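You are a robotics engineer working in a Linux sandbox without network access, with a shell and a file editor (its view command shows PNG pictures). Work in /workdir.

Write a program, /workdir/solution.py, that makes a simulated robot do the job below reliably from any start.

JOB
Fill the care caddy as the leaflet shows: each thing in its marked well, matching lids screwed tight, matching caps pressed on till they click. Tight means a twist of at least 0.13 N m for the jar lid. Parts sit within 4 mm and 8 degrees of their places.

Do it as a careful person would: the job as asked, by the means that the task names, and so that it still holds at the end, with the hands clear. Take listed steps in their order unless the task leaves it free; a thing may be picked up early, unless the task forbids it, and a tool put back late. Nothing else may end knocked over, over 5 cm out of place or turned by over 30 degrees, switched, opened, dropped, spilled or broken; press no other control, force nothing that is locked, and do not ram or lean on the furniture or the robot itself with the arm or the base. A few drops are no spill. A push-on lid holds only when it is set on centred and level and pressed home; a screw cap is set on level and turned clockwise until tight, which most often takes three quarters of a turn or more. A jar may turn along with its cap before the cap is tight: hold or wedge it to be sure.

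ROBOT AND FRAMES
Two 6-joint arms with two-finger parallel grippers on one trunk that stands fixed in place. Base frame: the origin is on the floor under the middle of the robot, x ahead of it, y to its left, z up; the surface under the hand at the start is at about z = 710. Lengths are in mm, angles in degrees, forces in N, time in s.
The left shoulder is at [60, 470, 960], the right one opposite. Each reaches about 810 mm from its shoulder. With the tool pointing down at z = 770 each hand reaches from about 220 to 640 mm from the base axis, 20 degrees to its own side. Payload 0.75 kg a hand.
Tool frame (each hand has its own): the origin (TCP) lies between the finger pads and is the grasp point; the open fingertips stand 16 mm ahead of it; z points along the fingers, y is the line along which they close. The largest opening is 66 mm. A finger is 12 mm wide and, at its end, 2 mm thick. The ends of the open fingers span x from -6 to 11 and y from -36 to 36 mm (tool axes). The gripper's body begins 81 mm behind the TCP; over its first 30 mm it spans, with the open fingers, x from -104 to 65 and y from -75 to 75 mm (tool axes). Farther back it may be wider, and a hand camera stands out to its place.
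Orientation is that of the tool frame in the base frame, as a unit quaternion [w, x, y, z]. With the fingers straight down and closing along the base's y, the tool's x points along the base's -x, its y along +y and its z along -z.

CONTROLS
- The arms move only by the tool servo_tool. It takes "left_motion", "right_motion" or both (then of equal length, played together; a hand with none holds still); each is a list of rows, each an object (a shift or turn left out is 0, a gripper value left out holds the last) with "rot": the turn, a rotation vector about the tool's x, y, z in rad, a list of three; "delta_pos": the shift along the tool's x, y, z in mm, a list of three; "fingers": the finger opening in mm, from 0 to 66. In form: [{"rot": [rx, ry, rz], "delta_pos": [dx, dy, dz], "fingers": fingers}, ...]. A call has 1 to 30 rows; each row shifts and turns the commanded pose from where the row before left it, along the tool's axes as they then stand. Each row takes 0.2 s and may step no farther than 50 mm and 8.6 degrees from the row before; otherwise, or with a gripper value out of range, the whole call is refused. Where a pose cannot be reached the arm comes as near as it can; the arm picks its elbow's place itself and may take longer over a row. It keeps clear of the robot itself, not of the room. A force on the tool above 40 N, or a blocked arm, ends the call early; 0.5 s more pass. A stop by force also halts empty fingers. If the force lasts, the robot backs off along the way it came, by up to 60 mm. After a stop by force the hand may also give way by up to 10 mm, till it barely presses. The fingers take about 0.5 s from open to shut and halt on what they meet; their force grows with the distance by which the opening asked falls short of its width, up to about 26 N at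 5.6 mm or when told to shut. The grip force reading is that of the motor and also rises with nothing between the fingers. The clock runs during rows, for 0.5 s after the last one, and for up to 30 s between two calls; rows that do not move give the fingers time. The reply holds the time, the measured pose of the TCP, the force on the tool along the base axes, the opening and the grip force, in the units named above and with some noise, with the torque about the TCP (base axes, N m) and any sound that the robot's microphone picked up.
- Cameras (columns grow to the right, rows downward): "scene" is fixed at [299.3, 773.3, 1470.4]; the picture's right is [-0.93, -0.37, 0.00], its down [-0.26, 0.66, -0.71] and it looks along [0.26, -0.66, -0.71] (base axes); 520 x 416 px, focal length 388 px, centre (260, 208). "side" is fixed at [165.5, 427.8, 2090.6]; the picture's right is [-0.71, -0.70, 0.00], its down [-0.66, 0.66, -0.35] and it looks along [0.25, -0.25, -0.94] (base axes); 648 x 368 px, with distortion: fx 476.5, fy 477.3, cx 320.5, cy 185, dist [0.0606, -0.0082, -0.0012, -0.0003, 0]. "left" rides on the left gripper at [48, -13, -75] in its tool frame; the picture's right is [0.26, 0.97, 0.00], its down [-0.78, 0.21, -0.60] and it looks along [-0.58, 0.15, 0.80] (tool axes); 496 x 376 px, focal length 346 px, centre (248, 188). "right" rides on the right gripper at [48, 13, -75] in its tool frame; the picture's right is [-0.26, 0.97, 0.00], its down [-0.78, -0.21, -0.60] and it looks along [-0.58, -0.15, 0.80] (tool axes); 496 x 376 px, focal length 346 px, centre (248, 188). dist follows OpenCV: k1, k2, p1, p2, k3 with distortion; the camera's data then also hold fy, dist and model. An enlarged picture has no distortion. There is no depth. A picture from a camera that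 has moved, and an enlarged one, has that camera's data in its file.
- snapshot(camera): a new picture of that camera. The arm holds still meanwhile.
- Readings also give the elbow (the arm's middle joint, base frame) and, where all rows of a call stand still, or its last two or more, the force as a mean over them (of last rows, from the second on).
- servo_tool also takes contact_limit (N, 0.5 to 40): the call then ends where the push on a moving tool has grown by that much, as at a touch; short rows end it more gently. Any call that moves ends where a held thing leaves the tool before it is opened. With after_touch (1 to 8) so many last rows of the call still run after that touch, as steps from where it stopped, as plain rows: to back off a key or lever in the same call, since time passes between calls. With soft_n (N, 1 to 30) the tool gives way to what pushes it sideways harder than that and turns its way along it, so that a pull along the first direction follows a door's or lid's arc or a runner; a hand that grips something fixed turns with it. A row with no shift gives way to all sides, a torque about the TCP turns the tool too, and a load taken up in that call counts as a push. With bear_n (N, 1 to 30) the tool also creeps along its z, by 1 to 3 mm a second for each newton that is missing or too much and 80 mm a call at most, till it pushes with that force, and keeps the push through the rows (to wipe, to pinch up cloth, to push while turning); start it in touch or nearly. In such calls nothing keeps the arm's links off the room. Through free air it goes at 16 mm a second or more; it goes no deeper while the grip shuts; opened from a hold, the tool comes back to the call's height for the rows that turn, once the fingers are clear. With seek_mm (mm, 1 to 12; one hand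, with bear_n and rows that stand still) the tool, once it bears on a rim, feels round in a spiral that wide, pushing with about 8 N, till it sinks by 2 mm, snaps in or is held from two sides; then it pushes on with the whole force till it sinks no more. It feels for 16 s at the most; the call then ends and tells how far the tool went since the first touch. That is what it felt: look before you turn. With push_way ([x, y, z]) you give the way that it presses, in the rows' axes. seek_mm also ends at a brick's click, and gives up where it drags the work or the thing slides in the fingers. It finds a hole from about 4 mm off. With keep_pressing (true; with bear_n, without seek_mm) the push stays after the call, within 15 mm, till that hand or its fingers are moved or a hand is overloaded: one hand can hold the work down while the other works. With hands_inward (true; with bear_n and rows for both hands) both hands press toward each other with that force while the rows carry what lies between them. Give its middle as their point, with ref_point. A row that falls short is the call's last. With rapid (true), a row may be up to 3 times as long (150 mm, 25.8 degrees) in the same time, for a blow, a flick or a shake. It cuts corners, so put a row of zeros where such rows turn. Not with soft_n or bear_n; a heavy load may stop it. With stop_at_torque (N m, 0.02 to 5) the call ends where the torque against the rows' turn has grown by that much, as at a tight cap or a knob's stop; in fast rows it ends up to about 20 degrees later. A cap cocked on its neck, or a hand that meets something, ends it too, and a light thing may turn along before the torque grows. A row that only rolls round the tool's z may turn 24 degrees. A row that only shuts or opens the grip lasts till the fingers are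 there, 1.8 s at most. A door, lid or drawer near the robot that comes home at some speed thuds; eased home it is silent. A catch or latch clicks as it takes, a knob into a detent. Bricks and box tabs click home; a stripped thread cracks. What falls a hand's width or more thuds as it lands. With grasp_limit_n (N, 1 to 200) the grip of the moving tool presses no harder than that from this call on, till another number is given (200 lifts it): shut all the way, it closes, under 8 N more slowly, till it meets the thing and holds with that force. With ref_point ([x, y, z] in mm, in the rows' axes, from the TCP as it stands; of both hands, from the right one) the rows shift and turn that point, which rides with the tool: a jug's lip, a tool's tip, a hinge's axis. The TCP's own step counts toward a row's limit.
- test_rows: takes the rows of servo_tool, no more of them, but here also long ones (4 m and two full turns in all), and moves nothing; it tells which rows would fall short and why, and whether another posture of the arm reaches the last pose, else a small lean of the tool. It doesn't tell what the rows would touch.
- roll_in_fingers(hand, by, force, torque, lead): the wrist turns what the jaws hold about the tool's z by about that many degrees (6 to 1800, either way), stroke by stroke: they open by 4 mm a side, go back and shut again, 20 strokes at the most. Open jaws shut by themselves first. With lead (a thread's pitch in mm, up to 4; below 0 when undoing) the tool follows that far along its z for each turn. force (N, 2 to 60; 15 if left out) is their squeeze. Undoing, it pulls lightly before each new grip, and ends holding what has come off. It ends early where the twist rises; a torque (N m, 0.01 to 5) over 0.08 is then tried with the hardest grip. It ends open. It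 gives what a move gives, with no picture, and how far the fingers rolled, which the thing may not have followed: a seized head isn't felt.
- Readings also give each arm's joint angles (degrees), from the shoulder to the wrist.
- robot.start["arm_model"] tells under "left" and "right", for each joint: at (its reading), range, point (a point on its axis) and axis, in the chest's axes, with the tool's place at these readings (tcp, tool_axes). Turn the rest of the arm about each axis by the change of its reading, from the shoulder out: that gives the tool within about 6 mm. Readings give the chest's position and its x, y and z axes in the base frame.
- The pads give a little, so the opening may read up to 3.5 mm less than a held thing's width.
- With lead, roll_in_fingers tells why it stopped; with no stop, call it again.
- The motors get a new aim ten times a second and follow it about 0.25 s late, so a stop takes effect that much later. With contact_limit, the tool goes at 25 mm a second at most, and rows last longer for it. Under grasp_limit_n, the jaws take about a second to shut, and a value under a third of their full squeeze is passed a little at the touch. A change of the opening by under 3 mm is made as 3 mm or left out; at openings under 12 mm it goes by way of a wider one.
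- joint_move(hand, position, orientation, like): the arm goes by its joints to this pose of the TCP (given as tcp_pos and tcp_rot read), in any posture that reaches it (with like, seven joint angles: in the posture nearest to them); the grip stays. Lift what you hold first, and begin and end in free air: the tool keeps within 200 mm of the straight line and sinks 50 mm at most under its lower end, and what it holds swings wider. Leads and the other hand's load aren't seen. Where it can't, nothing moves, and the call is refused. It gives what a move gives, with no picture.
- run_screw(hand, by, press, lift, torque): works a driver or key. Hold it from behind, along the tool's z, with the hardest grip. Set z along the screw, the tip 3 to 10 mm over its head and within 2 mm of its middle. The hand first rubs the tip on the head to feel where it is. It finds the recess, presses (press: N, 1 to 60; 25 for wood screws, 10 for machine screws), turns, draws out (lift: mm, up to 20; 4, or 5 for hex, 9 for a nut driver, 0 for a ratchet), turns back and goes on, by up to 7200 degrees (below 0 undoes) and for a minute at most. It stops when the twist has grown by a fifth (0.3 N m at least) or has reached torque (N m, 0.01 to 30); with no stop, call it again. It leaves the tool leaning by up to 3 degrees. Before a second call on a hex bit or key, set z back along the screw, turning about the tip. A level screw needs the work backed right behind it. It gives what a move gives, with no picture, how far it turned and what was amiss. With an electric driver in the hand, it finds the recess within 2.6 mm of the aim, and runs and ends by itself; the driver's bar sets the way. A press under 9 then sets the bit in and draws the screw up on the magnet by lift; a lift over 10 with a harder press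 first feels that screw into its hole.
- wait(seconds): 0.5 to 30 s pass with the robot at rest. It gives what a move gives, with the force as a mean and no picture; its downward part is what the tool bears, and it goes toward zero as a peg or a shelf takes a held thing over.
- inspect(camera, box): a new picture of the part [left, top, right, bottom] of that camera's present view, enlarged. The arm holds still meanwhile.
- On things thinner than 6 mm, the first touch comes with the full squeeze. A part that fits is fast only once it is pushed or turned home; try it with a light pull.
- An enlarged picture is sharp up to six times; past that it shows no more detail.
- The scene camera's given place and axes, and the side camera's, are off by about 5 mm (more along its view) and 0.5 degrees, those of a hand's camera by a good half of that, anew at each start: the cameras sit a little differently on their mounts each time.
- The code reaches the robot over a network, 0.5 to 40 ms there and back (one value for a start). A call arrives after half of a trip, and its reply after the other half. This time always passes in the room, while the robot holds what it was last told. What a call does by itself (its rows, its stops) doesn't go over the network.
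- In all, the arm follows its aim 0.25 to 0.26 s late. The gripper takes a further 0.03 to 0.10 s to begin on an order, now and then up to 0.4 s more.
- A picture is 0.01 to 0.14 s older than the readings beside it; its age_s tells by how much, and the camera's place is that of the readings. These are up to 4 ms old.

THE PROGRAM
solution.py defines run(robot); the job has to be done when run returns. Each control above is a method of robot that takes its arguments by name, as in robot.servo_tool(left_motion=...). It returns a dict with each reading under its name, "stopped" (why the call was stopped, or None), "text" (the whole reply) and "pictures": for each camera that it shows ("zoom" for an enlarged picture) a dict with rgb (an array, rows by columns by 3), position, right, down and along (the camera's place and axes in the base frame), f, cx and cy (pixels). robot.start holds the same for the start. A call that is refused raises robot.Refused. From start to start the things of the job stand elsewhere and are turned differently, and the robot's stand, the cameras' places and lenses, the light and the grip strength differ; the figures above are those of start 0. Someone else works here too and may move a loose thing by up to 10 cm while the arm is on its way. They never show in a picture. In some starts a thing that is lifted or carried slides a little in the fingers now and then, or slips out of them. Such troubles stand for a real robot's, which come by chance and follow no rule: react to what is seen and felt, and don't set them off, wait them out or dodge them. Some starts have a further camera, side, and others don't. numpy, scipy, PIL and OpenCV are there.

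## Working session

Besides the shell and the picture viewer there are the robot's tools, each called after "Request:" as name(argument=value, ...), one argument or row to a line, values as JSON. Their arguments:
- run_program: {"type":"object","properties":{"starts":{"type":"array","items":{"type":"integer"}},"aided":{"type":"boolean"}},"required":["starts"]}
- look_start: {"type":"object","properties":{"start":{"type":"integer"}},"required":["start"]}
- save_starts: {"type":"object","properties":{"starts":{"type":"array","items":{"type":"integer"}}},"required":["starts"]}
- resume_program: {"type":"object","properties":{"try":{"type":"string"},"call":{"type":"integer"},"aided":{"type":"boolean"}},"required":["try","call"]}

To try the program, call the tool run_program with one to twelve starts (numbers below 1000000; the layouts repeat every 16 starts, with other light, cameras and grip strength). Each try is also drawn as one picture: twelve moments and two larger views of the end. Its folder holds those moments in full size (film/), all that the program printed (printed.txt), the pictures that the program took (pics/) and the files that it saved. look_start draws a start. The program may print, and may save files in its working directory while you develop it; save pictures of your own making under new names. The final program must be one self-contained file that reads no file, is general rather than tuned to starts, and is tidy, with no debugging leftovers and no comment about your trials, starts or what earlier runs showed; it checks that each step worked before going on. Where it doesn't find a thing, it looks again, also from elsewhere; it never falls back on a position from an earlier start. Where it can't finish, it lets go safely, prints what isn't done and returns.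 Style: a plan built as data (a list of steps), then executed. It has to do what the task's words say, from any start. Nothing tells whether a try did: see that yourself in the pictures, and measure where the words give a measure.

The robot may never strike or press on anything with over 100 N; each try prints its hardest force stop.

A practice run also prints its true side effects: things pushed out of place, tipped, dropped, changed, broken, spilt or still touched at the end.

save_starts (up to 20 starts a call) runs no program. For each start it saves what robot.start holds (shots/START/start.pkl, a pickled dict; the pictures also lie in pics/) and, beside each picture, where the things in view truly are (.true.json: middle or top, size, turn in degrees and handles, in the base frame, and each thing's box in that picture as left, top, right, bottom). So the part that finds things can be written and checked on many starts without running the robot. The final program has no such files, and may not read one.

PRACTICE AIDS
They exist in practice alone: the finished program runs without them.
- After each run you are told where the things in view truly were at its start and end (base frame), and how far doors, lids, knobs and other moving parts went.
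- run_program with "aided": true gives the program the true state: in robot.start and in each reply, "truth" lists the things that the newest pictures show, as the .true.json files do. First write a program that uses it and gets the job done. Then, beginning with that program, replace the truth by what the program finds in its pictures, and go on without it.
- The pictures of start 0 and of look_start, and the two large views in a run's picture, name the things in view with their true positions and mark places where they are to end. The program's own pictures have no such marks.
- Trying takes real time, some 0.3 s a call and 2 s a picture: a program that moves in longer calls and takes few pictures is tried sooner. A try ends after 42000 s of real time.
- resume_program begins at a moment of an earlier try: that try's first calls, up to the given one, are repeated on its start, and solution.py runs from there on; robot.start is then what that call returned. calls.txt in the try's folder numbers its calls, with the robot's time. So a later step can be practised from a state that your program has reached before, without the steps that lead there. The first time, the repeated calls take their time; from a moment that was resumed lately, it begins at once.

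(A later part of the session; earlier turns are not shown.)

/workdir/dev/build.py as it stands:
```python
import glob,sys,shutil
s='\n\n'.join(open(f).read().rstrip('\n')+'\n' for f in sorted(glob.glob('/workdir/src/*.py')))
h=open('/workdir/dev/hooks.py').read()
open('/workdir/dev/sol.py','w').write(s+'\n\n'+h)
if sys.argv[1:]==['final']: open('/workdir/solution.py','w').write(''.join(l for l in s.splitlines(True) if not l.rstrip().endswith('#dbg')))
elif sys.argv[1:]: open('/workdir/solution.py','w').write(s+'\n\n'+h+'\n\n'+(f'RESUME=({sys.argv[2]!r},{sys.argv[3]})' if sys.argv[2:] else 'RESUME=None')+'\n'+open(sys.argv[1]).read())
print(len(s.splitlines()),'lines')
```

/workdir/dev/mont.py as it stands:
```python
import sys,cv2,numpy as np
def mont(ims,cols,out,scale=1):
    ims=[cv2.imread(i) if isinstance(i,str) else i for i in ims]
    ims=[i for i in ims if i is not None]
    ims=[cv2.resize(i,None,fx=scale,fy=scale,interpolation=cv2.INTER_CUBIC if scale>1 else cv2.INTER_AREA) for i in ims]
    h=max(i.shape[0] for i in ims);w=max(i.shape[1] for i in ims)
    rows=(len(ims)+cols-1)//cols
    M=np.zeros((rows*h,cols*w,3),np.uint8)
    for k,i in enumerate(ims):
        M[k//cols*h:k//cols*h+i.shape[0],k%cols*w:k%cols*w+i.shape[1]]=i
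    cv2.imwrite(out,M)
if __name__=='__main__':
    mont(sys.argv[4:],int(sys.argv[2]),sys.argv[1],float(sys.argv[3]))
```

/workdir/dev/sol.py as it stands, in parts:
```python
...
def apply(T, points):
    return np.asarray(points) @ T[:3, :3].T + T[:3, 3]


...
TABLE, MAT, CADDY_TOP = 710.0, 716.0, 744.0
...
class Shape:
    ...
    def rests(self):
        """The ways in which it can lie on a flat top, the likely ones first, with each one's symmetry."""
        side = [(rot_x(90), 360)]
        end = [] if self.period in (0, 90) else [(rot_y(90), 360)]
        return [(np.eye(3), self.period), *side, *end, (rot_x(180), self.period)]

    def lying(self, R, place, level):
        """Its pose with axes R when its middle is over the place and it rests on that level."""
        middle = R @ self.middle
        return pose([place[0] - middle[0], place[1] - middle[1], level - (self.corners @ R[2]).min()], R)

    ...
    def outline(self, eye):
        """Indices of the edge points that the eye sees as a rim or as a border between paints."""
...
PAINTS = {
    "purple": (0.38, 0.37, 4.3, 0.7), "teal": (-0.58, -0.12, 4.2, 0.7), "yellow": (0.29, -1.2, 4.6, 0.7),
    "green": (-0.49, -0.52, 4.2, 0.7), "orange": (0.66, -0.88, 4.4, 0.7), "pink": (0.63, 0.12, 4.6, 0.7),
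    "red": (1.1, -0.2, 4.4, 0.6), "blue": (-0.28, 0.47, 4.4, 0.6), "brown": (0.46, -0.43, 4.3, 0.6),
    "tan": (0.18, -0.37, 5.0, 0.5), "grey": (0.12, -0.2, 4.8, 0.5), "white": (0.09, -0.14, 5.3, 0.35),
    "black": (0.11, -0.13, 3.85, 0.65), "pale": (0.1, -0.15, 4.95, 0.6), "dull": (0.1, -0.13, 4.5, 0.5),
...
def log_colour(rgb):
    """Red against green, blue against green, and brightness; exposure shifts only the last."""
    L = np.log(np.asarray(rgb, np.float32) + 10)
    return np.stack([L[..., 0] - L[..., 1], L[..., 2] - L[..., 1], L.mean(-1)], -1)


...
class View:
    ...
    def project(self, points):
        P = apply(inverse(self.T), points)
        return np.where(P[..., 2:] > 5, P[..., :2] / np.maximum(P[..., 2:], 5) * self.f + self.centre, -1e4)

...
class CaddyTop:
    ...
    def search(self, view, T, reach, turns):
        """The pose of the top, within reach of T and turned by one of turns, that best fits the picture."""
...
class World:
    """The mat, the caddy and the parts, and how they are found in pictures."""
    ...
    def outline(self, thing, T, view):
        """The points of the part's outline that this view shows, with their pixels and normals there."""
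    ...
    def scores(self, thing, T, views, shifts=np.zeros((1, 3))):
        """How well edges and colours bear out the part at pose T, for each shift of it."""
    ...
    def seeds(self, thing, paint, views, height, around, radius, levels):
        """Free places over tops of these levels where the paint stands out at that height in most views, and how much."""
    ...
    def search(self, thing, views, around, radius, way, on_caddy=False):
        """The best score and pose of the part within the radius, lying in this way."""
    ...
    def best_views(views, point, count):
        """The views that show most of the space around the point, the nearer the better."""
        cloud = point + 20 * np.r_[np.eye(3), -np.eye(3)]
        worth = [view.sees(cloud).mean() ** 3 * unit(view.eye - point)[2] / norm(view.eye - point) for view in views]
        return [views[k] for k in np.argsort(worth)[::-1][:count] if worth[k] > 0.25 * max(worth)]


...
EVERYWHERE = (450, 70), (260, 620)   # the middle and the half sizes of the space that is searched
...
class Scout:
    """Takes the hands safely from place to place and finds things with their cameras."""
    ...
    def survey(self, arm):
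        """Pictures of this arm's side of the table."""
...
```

View /workdir/v/a.png

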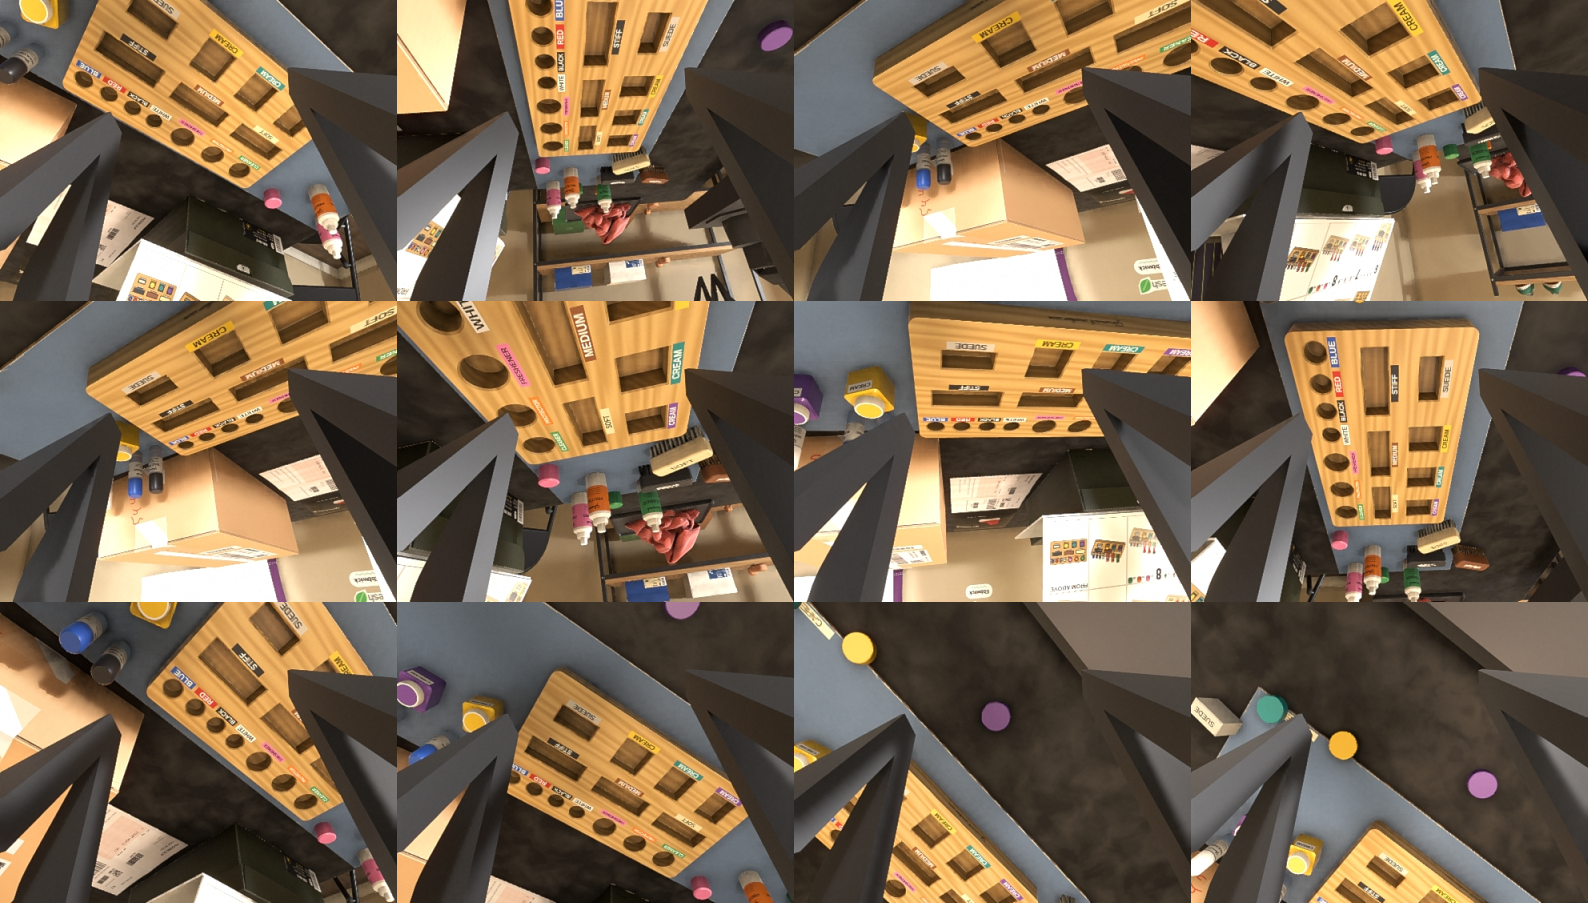

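```bash
cd /workdir; cat src/4_views.py
```

```text
# ---------------------------------------------------------------- pictures

def log_colour(rgb):
    """Red against green, blue against green, and brightness; exposure shifts only the last."""
    L = np.log(np.asarray(rgb, np.float32) + 10)
    return np.stack([L[..., 0] - L[..., 1], L[..., 2] - L[..., 1], L.mean(-1)], -1)


def sample(image, pixels, nearest=False):
    """Values of an image at an array of pixels; zero outside it."""
    flat = np.asarray(pixels, np.float32).reshape(-1, 2)
    rows = -(-len(flat) // 1024)
    grid = np.resize(flat, (max(rows, 1), 1024, 2)) if len(flat) > 1024 else flat[None]
    if not len(flat):
        return np.zeros(pixels.shape[:-1] + image.shape[2:], image.dtype)
    values = cv2.remap(image, grid, None, cv2.INTER_NEAREST if nearest else cv2.INTER_LINEAR)
    return values.reshape(-1, *image.shape[2:])[:len(flat)].reshape(pixels.shape[:-1] + image.shape[2:])


class View:
    """A picture from a hand's camera, which stands where the arm's calibration puts it."""

    def __init__(self, picture, arm):
        self.raw, self.f = picture["rgb"], picture["f"]
        self.centre = np.array([picture["cx"], picture["cy"]]) - 0.5
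        self.arm, self.q, self.width = arm, arm.q, arm.width
        self.develop()
        self.place()

    def develop(self):
        self.rgb, self.paints = cv2.transform(self.raw, np.diag(self.arm.gain)), {}

    def place(self):
        self.tool = self.arm.tool_at(self.q)
        self.T = self.tool @ self.arm.mount
        self.eye = self.T[:3, 3]
        self.clear = np.ones(self.rgb.shape[:2], np.uint8)
        for side in (-1, 1):
            corners = finger_corners(self.width, side, 1.5).reshape(-1, 4, 3)
            for pair in zip(corners, corners[1:]):
                self.blot(self.clear, apply(self.tool, np.concatenate(pair)))

    def blot(self, mask, points, value=0):
        """Paint the convex hull of the points into a mask."""
        P = apply(inverse(self.T), points)
        if (P[:, 2] > 2).any():
            pixels = P[:, :2] / np.maximum(P[:, 2:], 2) * self.f + self.centre
            cv2.fillConvexPoly(mask, cv2.convexHull(np.int32(np.round(np.clip(pixels, -2e4, 2e4)))), value)

    def project(self, points):
        P = apply(inverse(self.T), points)
        return np.where(P[..., 2:] > 5, P[..., :2] / np.maximum(P[..., 2:], 5) * self.f + self.centre, -1e4)

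    def sees(self, points):
        return sample(self.clear, self.project(points), True) > 0

    def across(self, points, ways):
        """Pixels of points on edges that run along ways, and the edges' normals in the picture."""
        pixels = self.project(points)
        along = unit(self.project(points + 0.1 * ways) - pixels)
        return pixels, along[..., ::-1] * [1, -1]

    def slopes(self, T, points, normals):
        """How the points of a body move along their normals in the picture as T is nudged."""
        M = inverse(self.T) @ T
        P = apply(M, points)
        pull = np.c_[normals, -np.sum(normals * P[:, :2], 1) / P[:, 2]] * self.f / P[:, 2:] @ M[:3, :3]
        return np.c_[pull, np.cross(points, pull)]

    def from_above(self, image, T, scale, half):
        """The plane z = 0 of frame T drawn flat, x to the right and y upward, scale pixels to the mm."""
        K = np.array([[self.f, 0, self.centre[0]], [0, self.f, self.centre[1]], [0, 0, 1]])
        plane = (inverse(self.T) @ T)[:3][:, [0, 1, 3]] @ [[1 / scale, 0, -half[0]], [0, -1 / scale, half[1]], [0, 0, 1]]
        size = int(2 * half[0] * scale), int(2 * half[1] * scale)
        flat = cv2.warpPerspective(image, K @ plane, size, flags=cv2.INTER_LINEAR | cv2.WARP_INVERSE_MAP)
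        flat[plane[2, 0] * np.arange(size[0]) + plane[2, 1] * np.arange(size[1])[:, None] + plane[2, 2] < 5] = 0
        return flat

    @cached_property
    def grain(self):
        """The direction of edges, as the cosine and sine of twice their normal's angle, and their strength; all times 1000."""
        L = cv2.GaussianBlur(np.log(self.rgb + np.float32(20)), (0, 0), 0.8)
        gx, gy = cv2.Sobel(L, cv2.CV_32F, 1, 0, scale=1 / 8), cv2.Sobel(L, cv2.CV_32F, 0, 1, scale=1 / 8)
        xx, xy, yy = (gx * gx).mean(2), (gx * gy).mean(2), (gy * gy).mean(2)
        G = np.stack([xx - yy, 2 * xy, xx + yy], -1) / (xx + yy + 0.025 ** 2)[..., None]
        return np.int16(1000 * cv2.GaussianBlur(G, (0, 0), 1.0))

    @cached_property
    def standout(self):
        """How much each pixel differs from its wider surroundings, from 0 to 255."""
        around = cv2.resize(cv2.medianBlur(cv2.pyrDown(self.rgb), 55), self.rgb.shape[1::-1])
        difference = (log_colour(cv2.blur(self.rgb, (3, 3))) - log_colour(around)) * np.float32([2, 2, 1])
        return np.uint8(255 * np.clip(norm(difference) / 0.25 - 0.3, 0, 1))

    def likeness(self, paint):
        """How much each pixel looks like the paint, from 0 to 255; a shine may bleach it, and a channel may be clipped."""
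        if paint not in self.paints:
            red, blue, brightness, spread = PAINTS[paint]
            rgb, ratios = np.float32(cv2.blur(self.rgb, (3, 3))), np.exp([red, 0, blue])
            clipped = rgb > 247 * np.minimum(self.arm.gain, 1)
            glare = clipped.any(-1)
            due = ((rgb[glare] + 10) / ratios).max(-1, keepdims=True) * ratios - 10
            rgb[glare] = np.where(clipped[glare], due, rgb[glare])
            L = log_colour(rgb)
            tint, seen = np.float32([red, blue]) - NEUTRAL, L[..., :2] - NEUTRAL
            share = np.clip(seen @ tint / (tint @ tint + 1e-3), 0.65, 1.25)
            off = norm(seen - share[..., None] * tint) / (0.07 + 0.08 * norm(tint))
            dim = np.maximum(np.abs(L[..., 2] - brightness) - spread, 0) / 0.15
            likeness = np.uint8(255 * np.exp(-0.5 * (off ** 2 + dim ** 2)))
            self.paints = {name: self.paints[name] for name in ("pale", "dull") if name in self.paints}
            self.paints[paint] = cv2.morphologyEx(likeness, cv2.MORPH_CLOSE, np.ones((7, 7)))   # fills lettering
        return self.paints[paint]


def edge_offsets(view, pixels, normals, reach, contrast=None):
    """Along each normal, the offset to the best edge within reach, and that edge's strength.

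    With contrast, an edge counts only as far as the colour changes that way across it.
    """
    s = np.arange(-reach - 2, reach + 2.1, 0.5)
    lines = pixels[:, None] + s[:, None] * normals[:, None]
    side = normals[:, None, ::-1] * [1, -1]
    profile = np.mean([sample(view.rgb, lines + k * side) for k in (-1, 0, 1)], 0)
    slope = gaussian_filter1d(profile, 1.5, 1, order=1)
    strength = norm(slope) if contrast is None else np.sum(slope * contrast[:, None], 2)
    peak = np.zeros(strength.shape, bool)
    peak[:, 3:-3] = (strength[:, 3:-3] >= strength[:, 2:-4]) & (strength[:, 3:-3] > strength[:, 4:-2])
    k = np.clip(np.argmax(peak * np.sqrt(np.maximum(strength, 0)) * np.exp(-0.5 * (s / reach) ** 2), 1), 1, len(s) - 2)
    i = np.arange(len(k))
    a, b, c = strength[i, k - 1], strength[i, k], strength[i, k + 1]
    offsets = s[k] + 0.25 * np.clip((a - c) / np.minimum(a - 2 * b + c, -1e-6), -1, 1)
    level = profile[i, k].mean(1) + 25
    return offsets, np.where(peak[i, k], b / level, 0)


# ---------------------------------------------------------------- the caddy as a landmark

def loop_points(u, v, a, b, round_off, step=3.0):
    """Points and outward normals along a rectangle (less its corners), or a circle if round_off is None."""
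    if round_off is None:
        angles = np.arange(0, 2 * np.pi, step / a)
        N = np.c_[np.cos(angles), np.sin(angles), 0 * angles]
        return N * a + [u, v, 0], N
    P, N = [], []
    for sign in (-1, 1):
        for x in np.linspace(round_off - a, a - round_off, 1 + int(2 * a / step)):
            P.append((u + x, v + sign * b, 0))
            N.append((0, sign, 0))
        for y in np.linspace(round_off - b, b - round_off, 1 + int(2 * b / step)):
            P.append((u + sign * a, v + y, 0))
            N.append((sign, 0, 0))
    return np.array(P, float), np.array(N, float)


class CaddyTop:
    """The wells, labels and border on the caddy's top, as edges to track and as a picture to search for."""

    HALF = np.array([178, 108])

    def __init__(self):
        drawing = np.full((8 * self.HALF[1], 8 * self.HALF[0], 3), (65, 70, 75), np.uint8)
        loops = []

        def add(kind, u, v, a, b, round_off, inside, outside=WOOD):
            P, N = loop_points(u, v, a, b, round_off)
            loops.append((P, N, np.tile(unit(np.subtract(outside, inside)), (len(P), 1)), np.full(len(P), kind)))
            middle, half = 4 * (self.HALF + [u, -v]), 4 * np.array([a, b])
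            if round_off is None:
                cv2.circle(drawing, np.int32(middle), int(half[0]), inside, -1)
            else:
                cv2.rectangle(drawing, np.int32(middle - half), np.int32(middle + half), inside, -1)

        add("border", 0, 0, 168, 98, 14, WOOD, (70, 70, 70))
        for part in PARTS.values():
            if part.well:
                (u, v), (a, b) = part.well, part.shape.half[:2] + WELL_PLAY
                add("well", u, v, a, b, None if part.shape.round else 3, (90, 60, 28))
                add("label", u, v - b - 7.2, {BOTTLE: 22, DAUBER: 16}.get(part.shape, 23), 4.5, 1.5,
                    LABEL_PAINT[part.colour])
        self.points, self.normals, self.contrast, self.kind = (np.concatenate(x) for x in zip(*loops))
        small = cv2.resize(drawing, None, fx=0.125, fy=0.125, interpolation=cv2.INTER_AREA)
        self.pattern = self.details(small, np.ones(small.shape[:2], np.float32))

    @staticmethod
    def details(rgb, valid):
        F, valid = log_colour(rgb) * np.float32([1, 1, 0.7]), valid.astype(np.float32)
        around = cv2.GaussianBlur(F * valid[..., None], (0, 0), 5) / (cv2.GaussianBlur(valid, (0, 0), 5)[..., None] + 1e-3)
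        return np.clip(F - around, -0.4, 0.4) * valid[..., None]

    def search(self, view, T, reach, turns):
        """The pose of the top, within reach of T and turned by one of turns, that best fits the picture."""
        best = (-np.inf, T)
        for turn in turns:
            C = T @ pose(R=rot_z(turn))
            half = self.HALF + reach
            flat = view.from_above(view.rgb, C, 0.5, half)
            valid = view.from_above(view.clear * 255, C, 0.5, half) > 250
            _, score, _, at = cv2.minMaxLoc(cv2.matchTemplate(self.details(flat, valid), self.pattern, cv2.TM_CCORR))
            if score > best[0]:
                best = (score, C @ pose([2 * at[0] - reach, reach - 2 * at[1], 0]))
        return best

    def edges(self, view, T):
        """The edge points as the eye sees them, and how far each can be trusted."""
        eye = apply(inverse(T), view.eye)
        toward = np.sum((eye - self.points) * self.normals, 1)
        well, P = self.kind == "well", self.points.copy()
        P[well] += np.where(toward[well, None] > eye[2], WELL_BEVEL * self.normals[well], -WELL_BEVEL * UP)
        return P, np.where(well, 0.3, 1.0) * ((self.kind != "border") | (toward < 0))

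    def fit(self, view, T, reaches, prior, hidden):
        """Refine the pose of the top; returns it, what the picture tells of it, and how many edges showed and were met."""
        start, zoom = T, view.f / 346
        points, trust = self.edges(view, T)
        use = (trust > 0) & view.sees(apply(T, points))
        use[use] = ~hidden(apply(T, points[use]))
        if use.sum() < 25:
            return T, np.zeros((6, 6)), 0, 0
        points, trust, out, contrast = points[use], trust[use], self.normals[use], self.contrast[use]
        for reach in reaches:
            pixels, normals = view.across(apply(T, points), np.cross(out, UP) @ T[:3, :3].T)
            normals *= np.sign(np.sum((view.project(apply(T, points + 0.1 * out)) - pixels) * normals, 1))[:, None]
            offsets, strength = edge_offsets(view, pixels, normals, reach * zoom, contrast)
            found = pixels + offsets[:, None] * normals
            for _ in range(3):
                miss = np.sum((found - view.project(apply(T, points))) * normals, 1) / zoom
                weight = trust * (strength > 0.012) / (1 + (5 * miss / reach) ** 2) * 0.5
                J = view.slopes(T, points, normals) / zoom
                H = J.T @ (J * weight[:, None])
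                T = nudged(T, np.linalg.solve(H + prior, J.T @ (weight * miss) - prior @ step_between(start, T)))
        met = (np.abs(miss) < 0.8) & (strength > 0.012)
        return T, H, len(met), met.sum()


class Calibration:
    """A Kalman filter over both arms' errors and the caddy's place, fed with views of the caddy."""

    ARM_DOUBT = np.r_[4, 4, 2, 1, 0.6, 0.6, 3, 2, 4, 2.5, 2.5, 2.5, np.radians([0.3] * 3)]
    MODEL_DOUBT = np.r_[0.3, 0.3, 0.4, np.radians([0.07] * 3)]

    def __init__(self, arms):
        self.arms, self.top = arms, CaddyTop()
        self.place = None   # x, y and yaw of the caddy
        self.P = np.diag(np.r_[self.ARM_DOUBT, self.ARM_DOUBT, 0, 0, 0] ** 2)

    @property
    def caddy(self):
        return pose([*self.place[:2], CADDY_TOP], rot_z(self.place[2]))

    def restart(self, T):
        self.place = np.array([T[0, 3], T[1, 3], heading(T[:3, 0])])
        self.P[30:], self.P[:, 30:] = 0, 0
        self.loosen(25, 6)

    def loosen(self, shift, turn):
        self.P[30:, 30:] += np.diag(np.square([shift, shift, turn]))

    def slopes(self, arm, q):
        """How the caddy's pose as the arm's camera sees it changes with the filter's state, and its own scatter."""
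        C, camera = self.caddy, arm.tool_at(q) @ arm.mount
        _, points, axes = arm.chain(q + arm.errors[3:9])
        here, R, degree = C[:3, 3], camera[:3, :3], math.radians(1)
        shift = np.r_[np.eye(3), np.zeros((3, 3))]
        joints = np.r_[np.cross(axes, here - points - arm.errors[:3]).T, axes.T] * degree
        mount = np.c_[shift @ R, np.r_[np.cross(R.T, here - camera[:3, 3]).T, R]]
        J, first = np.zeros((6, 33)), 15 * self.arms.index(arm)
        J[:, first:first + 15] = -np.c_[shift, joints, mount]
        J[0, 30], J[1, 31], J[5, 32] = 1, 1, degree
        own = np.kron(np.eye(2), C[:3, :3].T)
        scatter = own @ mount * self.MODEL_DOUBT
        return own @ J, scatter @ scatter.T

    def worth(self, arm, q):
        """How much a view of the caddy from there would tell; nothing if it is too slanted."""
        if unit((arm.tool_at(q) @ arm.mount - self.caddy)[:3, 3])[2] < 0.55:
            return 0.0
        J, scatter = self.slopes(arm, q)
        return np.linalg.slogdet(J @ self.P @ J.T + scatter)[1] - np.linalg.slogdet(scatter)[1]

    def update(self, view, hidden):
        """Use a view of the caddy; returns whether it is where it was thought to be, or None if too little shows."""
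        J, scatter = self.slopes(view.arm, view.q)
        doubt = J @ self.P @ J.T + scatter
        T, spread = self.caddy, math.sqrt(np.trace(doubt[:2, :2]) + 120 ** 2 * doubt[5, 5])
        if spread > 8:
            T = self.top.search(view, T, 60, range(-12, 13, 2))[1]
        if spread > 3:
            prior, reaches, least = np.linalg.inv(9 * doubt), (14, 10, 8, 6, 4, 3, 2, 2), 150 if spread > 8 else 70
        else:
            prior, reaches, least = np.linalg.inv(4 * doubt), (6, 4, 3, 2, 2), 30
        T, H, shown, met = self.top.fit(view, T, reaches, prior, hidden)
        self.last = (shown, met)  #dbg
        if met < max(0.6 * shown, least):
            return None if 0.6 * shown < least else False
        noise = np.linalg.inv(H + 1e-3 * prior) + scatter
        start = self.state
        seen = inverse(view.T) @ T
        for _ in range(3):
            J = self.slopes(view.arm, view.q)[0]
            miss = step_between(self.caddy, view.T @ seen) + J @ (self.state - start)
            S = J @ self.P @ J.T + noise
            gain = self.P @ J.T @ np.linalg.inv(S)
            self.state = start + gain @ miss
            view.place()
        surprise = miss @ np.linalg.solve(S, miss)
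        self.last = (shown, met, surprise)  #dbg
        if surprise > 40:
            self.state = start
            view.place()
            return False
        self.P = self.P - gain @ S @ gain.T
        return True

    def balance(self, arm, views):
        """Set a camera's gains by the mat, which is the bluer half of what lies around the caddy."""
        ring = apply(self.caddy, loop_points(0, 0, *CADDY.half[:2] + 24, 0)[0] + (MAT - CADDY_TOP) * UP)
        seen = np.concatenate([sample(cv2.blur(view.raw, (5, 5)), view.project(ring[view.sees(ring)])) for view in views])
        blue = (seen[:, 2] + 5.0) / (seen[:, 0] + 5.0)
        arm.gain = MAT_PAINT / trim_mean(seen[blue >= np.median(blue)], 0.3)
        for view in views:
            view.develop()

    @property
    def state(self):
        return np.r_[self.arms[0].errors, self.arms[1].errors, self.place]

    @state.setter
    def state(self, x):
        self.arms[0].errors, self.arms[1].errors, self.place = x[:15], x[15:30], x[30:]
```

```bash
cd /workdir; cat > dev/t63.py <<'E'
import sys; sys.path.insert(0,'/workdir/dev')
from off import *
import sol
arms,cal,views,d=survey('/workdir/runs/036_start232')
print(len(views),[ (v.arm.side[0],v.tag[0]) for v in views])
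s=Scout.__new__(Scout);s.arms=arms;s.calibration=cal;s.world=w=World(cal);w.mat=d['mat']
for k,(T,done) in d['things'].items():
    if 'jar' in k or 'bottle' in k: w.things[k].T=T
t=w.things['yellow lid']
for way in t.shape.rests():
    h=apply(t.shape.lying(way[0],(0,0),MAT-2),t.shape.patches['own'])[2]
    print(way[0][2],h,w.seeds(t,t.colour,views,h,*EVERYWHERE,[TABLE,MAT]))
    sc,T=w.search(t,views,*EVERYWHERE,way);print(sc,None if T is None else (apply(T,t.shape.middle),T[2,:3]))
print(w.mat)
E
python3 dev/build.py; python3 dev/t63.py
```

```text
2216 lines
44 [('l', 'c'), ('l', 'c'), ('l', 'c'), ('l', 'c'), ('l', 'c'), ('l', 'c'), ('l', 'c'), ('l', 'c'), ('l', 'c'), ('l', 'w'), ('l', 'w'), ('l', 'w'), ('l', 'w'), ('l', 'w'), ('l', 'w'), ('l', 'w'), ('l', 'w'), ('l', 'w'), ('l', 'w'), ('l', 'w'), ('l', 'w'), ('l', 'w'), ('l', 'w'), ('l', 'w'), ('r', 'c'), ('r', 'c'), ('r', 'c'), ('r', 'c'), ('r', 'c'), ('r', 'c'), ('r', 'c'), ('r', 'c'), ('r', 'w'), ('r', 'w'), ('r', 'w'), ('r', 'w'), ('r', 'w'), ('r', 'w'), ('r', 'w'), ('r', 'w'), ('r', 'w'), ('r', 'w'), ('r', 'w'), ('r', 'w')]
[0. 0. 1.] 720.6118256265305 [(58.386314, array([ 358.  , -218.  ,  720.61])), (40.61834, array([ 554.  , -164.  ,  720.61])), (27.668135, array([622.  , -72.  , 720.61])), (18.865385, array([622.  , 110.  , 720.61]))]
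0.21749288210736692 (array([ 361.  , -217.66,  721.41]), array([0.24, 0.  , 0.97]))
[0. 1. 0.] 733.1 [(55.21654, array([ 354. , -218. ,  733.1])), (23.294306, array([ 512. , -146. ,  733.1])), (18.653814, array([ 550. , -156. ,  733.1]))]
0.43855412632150526 (array([ 539.43, -163.4 ,  735.1 ]), array([-0.,  1.,  0.]))
[ 0.  0. -1.] 721.3881743734695 [(58.116173, array([ 358.  , -218.  ,  721.39])), (39.347664, array([ 554.  , -164.  ,  721.39])), (26.713112, array([622.  , -72.  , 721.39])), (18.212048, array([622.  , 110.  , 721.39]))]
0.2252909923533038 (array([ 360.69, -217.93,  720.58]), array([0.22, 0.  , 0.98]))
[[  1.   0.   0. 504.]
 [  0.   1.   0.  51.]
 [  0.   0.   1. 716.]
 [  0.   0.   0.   1.]]
```

```bash
cd /workdir; cat src/2_shapes.py; sed -n 1,200p dev/hooks.py
```

```text
# ---------------------------------------------------------------- the kit

TABLE, MAT, CADDY_TOP = 710.0, 716.0, 744.0
MAT_HALF = np.array([135.0, 410.0])
WELL_DEPTH, WELL_PLAY, WELL_BEVEL = 20.0, 0.7, 1.5


class Shape:
    """A solid made of rounded rectangles stacked along z, with its origin under its middle.

    Each ring is (z, half length, half width, corner radius, paint of the band above it).  It looks the
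    same when turned by its period (0: by any angle).  Each grip is (the axis along which the fingers
    close, the point between the pads, the width there); the first ones are preferred.  Nips are grips
    with the very fingertips, for when it has fallen over.
    """

    def __init__(self, rings, period, grips=(), nips=()):
        self.period, self.grips, self.nips = period, grips, nips
        self.round = period == 0
        self.spins = np.array([pose(R=rot_z(angle)) for angle in range(0, 360, period or 10)])
        self.rings = np.array([r[:4] for r in rings], float)
        self.height = self.rings[:, 0].max()
        self.half = np.r_[self.rings[:, 1:3].max(0), self.height / 2]
        self.middle = UP * self.height / 2
        self.profile = self.rings + np.outer(np.arange(len(rings)) * 1e-4, [1, 0, 0, 0])
        self._mesh([(0, 0.01, 0.01, 0.01, rings[0][4]), *rings, (self.height, 0.01, 0.01, 0.01, None)])

    def _mesh(self, rings):
        angles = np.radians(np.linspace(0, 90, 10)[:-1] if self.round else np.linspace(0, 90, 7))
        arcs = np.concatenate([angles + k * np.pi / 2 for k in range(4)])
        corner = np.repeat([[1, 1], [-1, 1], [-1, -1], [1, -1]], len(angles), 0)
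        loop = np.c_[np.cos(arcs), np.sin(arcs)]
        V = np.array([np.c_[corner * [a, b] + 0.999 * r * (loop - corner), np.full(len(arcs), z)]
                      for z, a, b, r, _ in rings])
        W = np.roll(V, -1, 1)
        cross = np.cross(W[1:] - V[:-1], V[1:] - W[:-1])
        self.corners = V[1:-1].reshape(-1, 3)
        self.normals = unit(cross).reshape(-1, 3)
        self.centres = ((V[1:] + V[:-1] + W[1:] + W[:-1]) / 4).reshape(-1, 3)
        self.paints = np.repeat([r[4] for r in rings[:-1]], len(arcs))
        face = np.arange(len(self.normals)).reshape(-1, len(arcs))
        starts = np.r_[V[1:-1].reshape(-1, 3), V[:-1].reshape(-1, 3)]
        ends = np.r_[W[1:-1].reshape(-1, 3), V[1:].reshape(-1, 3)]
        faces = np.r_[np.c_[face[:-1].ravel(), face[1:].ravel()], np.c_[np.roll(face, 1, 1).ravel(), face.ravel()]]
        length = norm(ends - starts)
        count = np.where(length > 0.8, np.ceil(length / 3), 0).astype(int)
        which = np.repeat(np.arange(len(count)), count)
        share = np.concatenate([(np.arange(n) + 0.5) / n for n in count if n])
        self.edge_points = starts[which] + share[:, None] * (ends - starts)[which]
        self.edge_ways = unit(ends - starts)[which]
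        self.edge_faces = faces[which]
        self.edge_lengths = (length / np.maximum(count, 1))[which]
        area = norm(cross).ravel() / 2
        dice = np.random.default_rng(0)
        self.skin_faces = np.searchsorted(np.cumsum(area), (np.arange(400) + 0.5) / 400 * area.sum())
        s, t = dice.random((2, 400, 1))
        low, high = ((A + s * (B - A)) for A, B in (
            (V[:-1].reshape(-1, 3)[self.skin_faces], W[:-1].reshape(-1, 3)[self.skin_faces]),
            (V[1:].reshape(-1, 3)[self.skin_faces], W[1:].reshape(-1, 3)[self.skin_faces])))
        self.skin = low + t * (high - low)
        self.skin_paints = self.paints[self.skin_faces]
        self.patches = {paint: UP * self.skin[self.skin_paints == paint, 2].mean()
                        for paint in ("own", "dull") if paint in self.skin_paints}

    def rests(self):
        """The ways in which it can lie on a flat top, the likely ones first, with each one's symmetry."""
        side = [(rot_x(90), 360)]
        end = [] if self.period in (0, 90) else [(rot_y(90), 360)]
        return [(np.eye(3), self.period), *side, *end, (rot_x(180), self.period)]

    def lying(self, R, place, level):
        """Its pose with axes R when its middle is over the place and it rests on that level."""
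        middle = R @ self.middle
        return pose([place[0] - middle[0], place[1] - middle[1], level - (self.corners @ R[2]).min()], R)

    def distance(self, P):
        """Roughly how far points lie outside the solid (below zero: inside)."""
        z = P[..., 2]
        a, b, r = (np.interp(z, self.profile[:, 0], self.profile[:, k]) for k in (1, 2, 3))
        dx, dy = np.abs(P[..., 0]) - a + r, np.abs(P[..., 1]) - b + r
        side = np.hypot(np.maximum(dx, 0), np.maximum(dy, 0)) + np.minimum(np.maximum(dx, dy), 0) - r
        end = np.abs(z - self.half[2]) - self.half[2]
        return np.hypot(np.maximum(side, 0), np.maximum(end, 0)) + np.minimum(np.maximum(side, end), 0)

    def hides(self, P, eye, margin=-0.3):
        """Which of the points lie behind the solid as seen from the eye (all in its own frame)."""
        way = unit(eye - P)
        reach = norm(self.half)
        nearest = np.sum((self.middle - P) * way, -1)
        along = np.maximum(nearest - reach, 1.0)[:, None] + 2 * reach * np.linspace(0, 1, 20) ** 1.3
        along = np.minimum(along, norm(eye - P)[:, None])
        return (self.distance(P[:, None] + along[..., None] * way[:, None]) < margin).any(1)

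    def facing(self, eye):
        return np.sum((eye - self.centres) * self.normals, 1) > 0

    def outline(self, eye):
        """Indices of the edge points that the eye sees as a rim or as a border between paints."""
        front = self.facing(eye)[self.edge_faces]
        paint = self.paints[self.edge_faces]
        rim = front[:, 0] != front[:, 1]
        seen = np.flatnonzero(rim | (front.all(1) & (paint[:, 0] != paint[:, 1])))
        return seen[~self.hides(self.edge_points[seen], eye)]


def turned(rings, width, *heights):
    """A round shape from rings (z, radius, paint), its width, and the heights of its grips and of its nips."""
    return Shape([(z, r, r, r, paint) for z, r, paint in rings], 0, *([("y", (0, 0, z), width) for z in kind] for kind in heights))


def slab(half_length, half_width, height, corner=1):
    return Shape([(z, half_length, half_width, corner, "own") for z in (0, height)], 360)


JAR = Shape([(0, 19, 19, 4, "own"), (1.2, 20, 20, 5, "own"), (34, 20, 20, 5, "own"), (36, 18, 18, 4, "own"),
             (36, 15.5, 15.5, 15.5, "pale"), (43.6, 15.5, 15.5, 15.5, "pale"), (45, 14, 14, 14, "pale"), (45, 13, 13, 13, "own")],
            90, [("y", (0, 0, 31), 40), ("y", (0, 0, 33), 40), ("y", (0, 0, 22), 40)])
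BRUSH = Shape([(0, 38, 11, 2, "any"), (20, 38, 11, 2, "any"), (20, 39.5, 12, 5.5, "own"),
               (21.5, 41, 13.5, 7, "own"), (38, 41, 13.5, 7, "own"), (40, 39, 11.5, 5, "own")],
              180, [("y", (0, 0, 33), 27), ("y", (22, 0, 33), 27), ("y", (-22, 0, 33), 27),
                    *[(axis, (x, 0, 20), 40) for axis in "zZ" for x in (-22, 22)]],
              [("y", (x, 0, 27), 27) for x in (-22, 22)])
ERASER = Shape([(0, 26, 11, 0.5, "own"), (38, 26, 11, 0.5, "own")],
               180, [("y", (0, 0, 32.5), 22), ("x", (0, 0, 32.5), 52), ("y", (12, 0, 32.5), 22), ("y", (-12, 0, 32.5), 22),
                     ("y", (0, 0, 19), 22)],
               [("x", (0, 0, 19), 52), ("x", (0, 0, 30), 52), ("z", (0, 0, 19), 38), ("Z", (0, 0, 19), 38)])
LID = turned([(0, 19.1, "own"), (12.1, 19.1, "own"), (14, 17.7, "own")], 38, (11, 12.5, 7), (4,))
DAUBER = turned([(0, 10, "any"), (1, 11.1, "any"), (21.8, 11.1, "dull"), (48, 11.1, "any"), (50, 11.2, "own"),
                 (74, 11.2, "own"), (78, 8.7, "own")], 22, (62, 69), (60,))
BOTTLE = turned([(0, 16, "pale"), (1, 17, "pale"), (23, 17, "own"), (65.2, 17, "pale"), (69.4, 17, "pale"), (72.4, 14.2, "pale"),
                 (72.4, 11.3, "pale"), (81, 11.3, "pale"), (83, 9.7, "pale"), (83, 5.9, "pale"), (93, 5.9, "pale"), (94, 5, "pale")],
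                34, (54, 63))
CAP = turned([(0, 15.5, "own"), (24, 15.5, "own"), (26, 12.9, "own")], 31, (16, 20), (12,))
CADDY = slab(168, 98, CADDY_TOP - MAT, 10)
SEAT = {LID: 36.0, CAP: 74.0}   # how high a closed lid or cap sits on the part that it closes
HOLLOW = {LID: 16.0, CAP: 12.0}   # the radius of the opening underneath
ROUGH = {BRUSH: [(height, (45, 15, 6.5)) for height in (10, 30)],     # height and half sizes of a rough zone
         ERASER: [(height, (20, 6, 1)) for height in (38, 0)]}        # and of its plain counterpart
THREAD_PITCH, THREAD_RISE = 4.0, 6.3   # a loose lid stands that much higher
THREAD_TURN = 360 * THREAD_RISE / THREAD_PITCH

# What stands around the mat: x and y ranges from the mat's middle, and the height over the table.
FURNITURE = [(slab((x1 - x0) / 2, (y1 - y0) / 2, height), pose([(x0 + x1) / 2, (y0 + y1) / 2, TABLE - MAT]))
             for x0, x1, y0, y1, height in [(-135, 135, -410, 410, 6),      # the mat itself
                                            (148, 400, -410, -138, 152),    # parcel
                                            (178, 400, 110, 380, 125),      # shoe box
                                            (198, 400, 15, 465, 400),       # leaflet
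                                            (-190, 70, 560, 800, 25),       # tray
                                            (-170, 50, 590, 780, 70)]]      # cloth
PLATFORM = (slab(91, 640, 125), pose([91, 0, TABLE]))   # on which the arms stand

# A part: its shape, its colour, and its well (u, v on the caddy's top) or the part that it closes.
Part = namedtuple("Part", "shape colour well host", defaults=(None, None))
PARTS = {
    "purple jar": Part(JAR, "purple", (-122, -52)),
    "teal jar": Part(JAR, "teal", (-48, -52)),
    "yellow jar": Part(JAR, "yellow", (26, -52)),
    "purple lid": Part(LID, "purple", host="purple jar"),
    "teal lid": Part(LID, "teal", host="teal jar"),
    "yellow lid": Part(LID, "yellow", host="yellow jar"),
    "soft brush": Part(BRUSH, "tan", (-108, 9)),
    "medium brush": Part(BRUSH, "brown", (0, 9)),
    "stiff brush": Part(BRUSH, "black", (108, 9)),
    "suede eraser": Part(ERASER, "grey", (112, -52)),
    "white dauber": Part(DAUBER, "white", (38, 70)),
    "black dauber": Part(DAUBER, "black", (74, 70)),
    "red dauber": Part(DAUBER, "red", (110, 70)),
    "blue dauber": Part(DAUBER, "blue", (146, 70)),
    "cleaner bottle": Part(BOTTLE, "green", (-128, 70)),
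    "protector bottle": Part(BOTTLE, "orange", (-70, 70)),
    "freshener bottle": Part(BOTTLE, "pink", (-12, 70)),
    "green cap": Part(CAP, "green", host="cleaner bottle"),
    "orange cap": Part(CAP, "orange", host="protector bottle"),
    "pink cap": Part(CAP, "pink", host="freshener bottle"),
}
# How paints look (see log_colour): two chroma values, the brightness and how far that may differ.
NEUTRAL = np.float32([0.11, -0.15])
PAINTS = {
    "purple": (0.38, 0.37, 4.3, 0.7), "teal": (-0.58, -0.12, 4.2, 0.7), "yellow": (0.29, -1.2, 4.6, 0.7),
    "green": (-0.49, -0.52, 4.2, 0.7), "orange": (0.66, -0.88, 4.4, 0.7), "pink": (0.63, 0.12, 4.6, 0.7),
    "red": (1.1, -0.2, 4.4, 0.6), "blue": (-0.28, 0.47, 4.4, 0.6), "brown": (0.46, -0.43, 4.3, 0.6),
    "tan": (0.18, -0.37, 5.0, 0.5), "grey": (0.12, -0.2, 4.8, 0.5), "white": (0.09, -0.14, 5.3, 0.35),
    "black": (0.11, -0.13, 3.85, 0.65), "pale": (0.1, -0.15, 4.95, 0.6), "dull": (0.1, -0.13, 4.5, 0.5),
    "mat": (-0.06, 0.05, 4.55, 0.45),
}
WOOD, MAT_PAINT = (190, 135, 60), (76, 78, 80.5)
LABEL_PAINT = {
    "purple": (105, 65, 110), "teal": (45, 105, 90), "yellow": (205, 155, 30), "tan": (200, 170, 115),
    "brown": (115, 60, 30), "black": (40, 35, 30), "grey": (185, 165, 130), "white": (230, 210, 175),
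    "red": (180, 40, 30), "blue": (55, 70, 125), "green": (55, 115, 55), "orange": (205, 95, 30),
    "pink": (210, 100, 115),
}
import pickle, time, os
np.set_printoptions(precision=2, suppress=True, linewidth=200, legacy='1.25')
class Spy:
    """counts calls, keeps the last truth"""
    def __init__(s, robot, n=0): s.r=robot; s.start=robot.start; s.Refused=robot.Refused; s.n=n; s.truth=None; s.t=0
    def __getattr__(s, name):
        def call(**kw):
            rep=getattr(s.r,name)(**kw); s.n+=1
            s.t=rep.get('time_s',s.t)
            if rep.get('truth'): s.truth=rep['truth']
            if rep.get('stopped'): log('STOPPED',name,rep['stopped'])
            for l in rep['text'].splitlines():
                if l.startswith('heard'): log('SOUND',l,rep.get('heard'))
            return rep
        return call
SPY=None
def log(*a):
    with open('log.txt','a') as f: print(f'[{SPY.n if SPY else 0} {SPY.t if SPY else 0:.0f}]',*[round(float(x),2) if isinstance(x,(float,np.floating)) else np.array(x) if isinstance(x,tuple) else x for x in a],file=f)
def trace(tag,arm,target,*a):
    T=arm.tool@arm.grip
    log('  ',tag,'off',(T-target)[:3,3],'rot',np.degrees(rot_vector(T[:3,:3]@target[:3,:3].T)),'F',arm.force,'M',arm.moment,'lag',arm.lag,'w',arm.width,*a)
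def draw(world,thing,T,view,tag):
    if SPY is None: return
    _,_,px,_=world.outline(thing,T,view); im=np.ascontiguousarray(view.rgb[...,::-1]).copy()
    for p in px: cv2.circle(im,np.int32(np.round(p)),0,(0,255,255),-1)
    cv2.putText(im,f'{SPY.n} {thing.name} {tag}',(4,14),0,.5,(255,255,255))
    os.makedirs('d',exist_ok=True); cv2.imwrite(f'd/{SPY.n:04d}_{tag}.jpg',im,[1,90])
    pickle.dump(dict(name=thing.name,T=T,tag=tag,side=view.arm.side,q=view.q,width=view.width,rgb=view.raw,f=view.f,centre=view.centre,state=world.calibration.state,
        given=view.arm.given_mount,gain=view.arm.gain,things={k:t.T for k,t in world.things.items()},mat=world.mat,truth=SPY.truth,grip=view.arm.grip),open(f'd/{SPY.n:04d}_{tag}.pkl','wb'))
def save(job,tag=''):
    c=job.calibration
    pickle.dump(dict(state=c.state,P=c.P,mat=job.world.mat,things={k:(t.T,t.done) for k,t in job.world.things.items()},
        arms=[(a.gain,a.lag,a.given_mount,a.load and a.load.name,a.grip,a.reply) for a in job.arms]),open(f'state{SPY.n}.pkl','wb'))
    log('SAVE',SPY.n,tag)
def begin(robot,resume=None):
    """resume=(try,call)"""
    global SPY
    SPY=Spy(robot,resume[1] if resume else 0)
    if not resume: return Job(SPY)
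    d=pickle.load(open(f'/workdir/runs/{resume[0]}/state{resume[1]}.pkl','rb'))
    SPY.start=pickle.load(open('/workdir/shots/0/start.pkl','rb')); job=Job(SPY)
    job.caddy_lost=False;job.drawn=True;job.calibration.state=d['state'];job.calibration.P=d['P'];job.world.mat=d['mat']
    for k,(T,done) in d['things'].items(): job.world.things[k].T=T;job.world.things[k].done=job.world.things[k].placed=done
    for a,(cast,lag,mount,load,grip,reply) in zip(job.arms,d['arms']):
        a.gain,a.lag,a.given_mount,a.load,a.grip=(cast if len(cast)==3 else np.ones(3)),lag,mount,load and job.world.things[load],grip
        a.read(robot.start if a.side+'_tcp_pos' in robot.start else reply)
    return job
```

```bash
cd /workdir; cat >> dev/t63.py <<'E'
sc,T=w.search(t,views,*EVERYWHERE,t.shape.rests()[0])
at=apply(T,t.shape.middle);ims=[]
print([a.gain for a in arms])
for v in w.best_views(views,at,6):
    e,c=w.scores(t,T,[v]);p=np.int32(v.project(at));print(e,c,v.raw[p[1],p[0]],v.rgb[p[1],p[0]],log_colour(v.rgb[p[1],p[0]]),PAINTS['yellow'],v.eye)
    im=np.pad(v.rgb[...,::-1],((40,40),(40,40),(0,0)))[p[1]:p[1]+80,p[0]:p[0]+80];im=cv2.resize(im,None,fx=4,fy=4,interpolation=cv2.INTER_CUBIC)
    for q in w.outline(t,T,v)[2]: cv2.circle(im,tuple(np.int32((q-p+40.5)*4)),1,(0,0,255),-1)
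    ims.append(im)
mont(ims,3,'/workdir/v/a.png')
E
python3 dev/t63.py | tail -8
```

```text
 [  0.   0.   0.   1.]]
[array([0.73, 0.75, 0.76]), array([0.71, 0.7 , 0.73])]
[0.8] [0.26] [248 193  69] [175 135  50] [ 0.24 -0.88  4.76] (0.29, -1.2, 4.6, 0.7) [ 380.49 -185.48 1076.35]
[0.81] [0.91] [247 182  57] [174 128  42] [ 0.29 -0.98  4.7 ] (0.29, -1.2, 4.6, 0.7) [ 238.65 -178.88 1085.73]
[0.76] [0.01] [255 255 174] [180 179 127] [ 0.01 -0.32  5.14] (0.29, -1.2, 4.6, 0.7) [ 249.37 -315.24 1084.94]
[0.72] [0.13] [255 227 105] [180 159  77] [ 0.12 -0.66  4.95] (0.29, -1.2, 4.6, 0.7) [ 219.6   -65.1  1081.15]
[0.71] [0.19] [255 229  97] [185 171  74] [ 0.07 -0.77  4.97] (0.29, -1.2, 4.6, 0.7) [ 203.35   42.12 1075.76]
[0.63] [0.1] [253 215  95] [179 151  69] [ 0.16 -0.71  4.9 ] (0.29, -1.2, 4.6, 0.7) [ 417.78 -310.17 1085.19]
```

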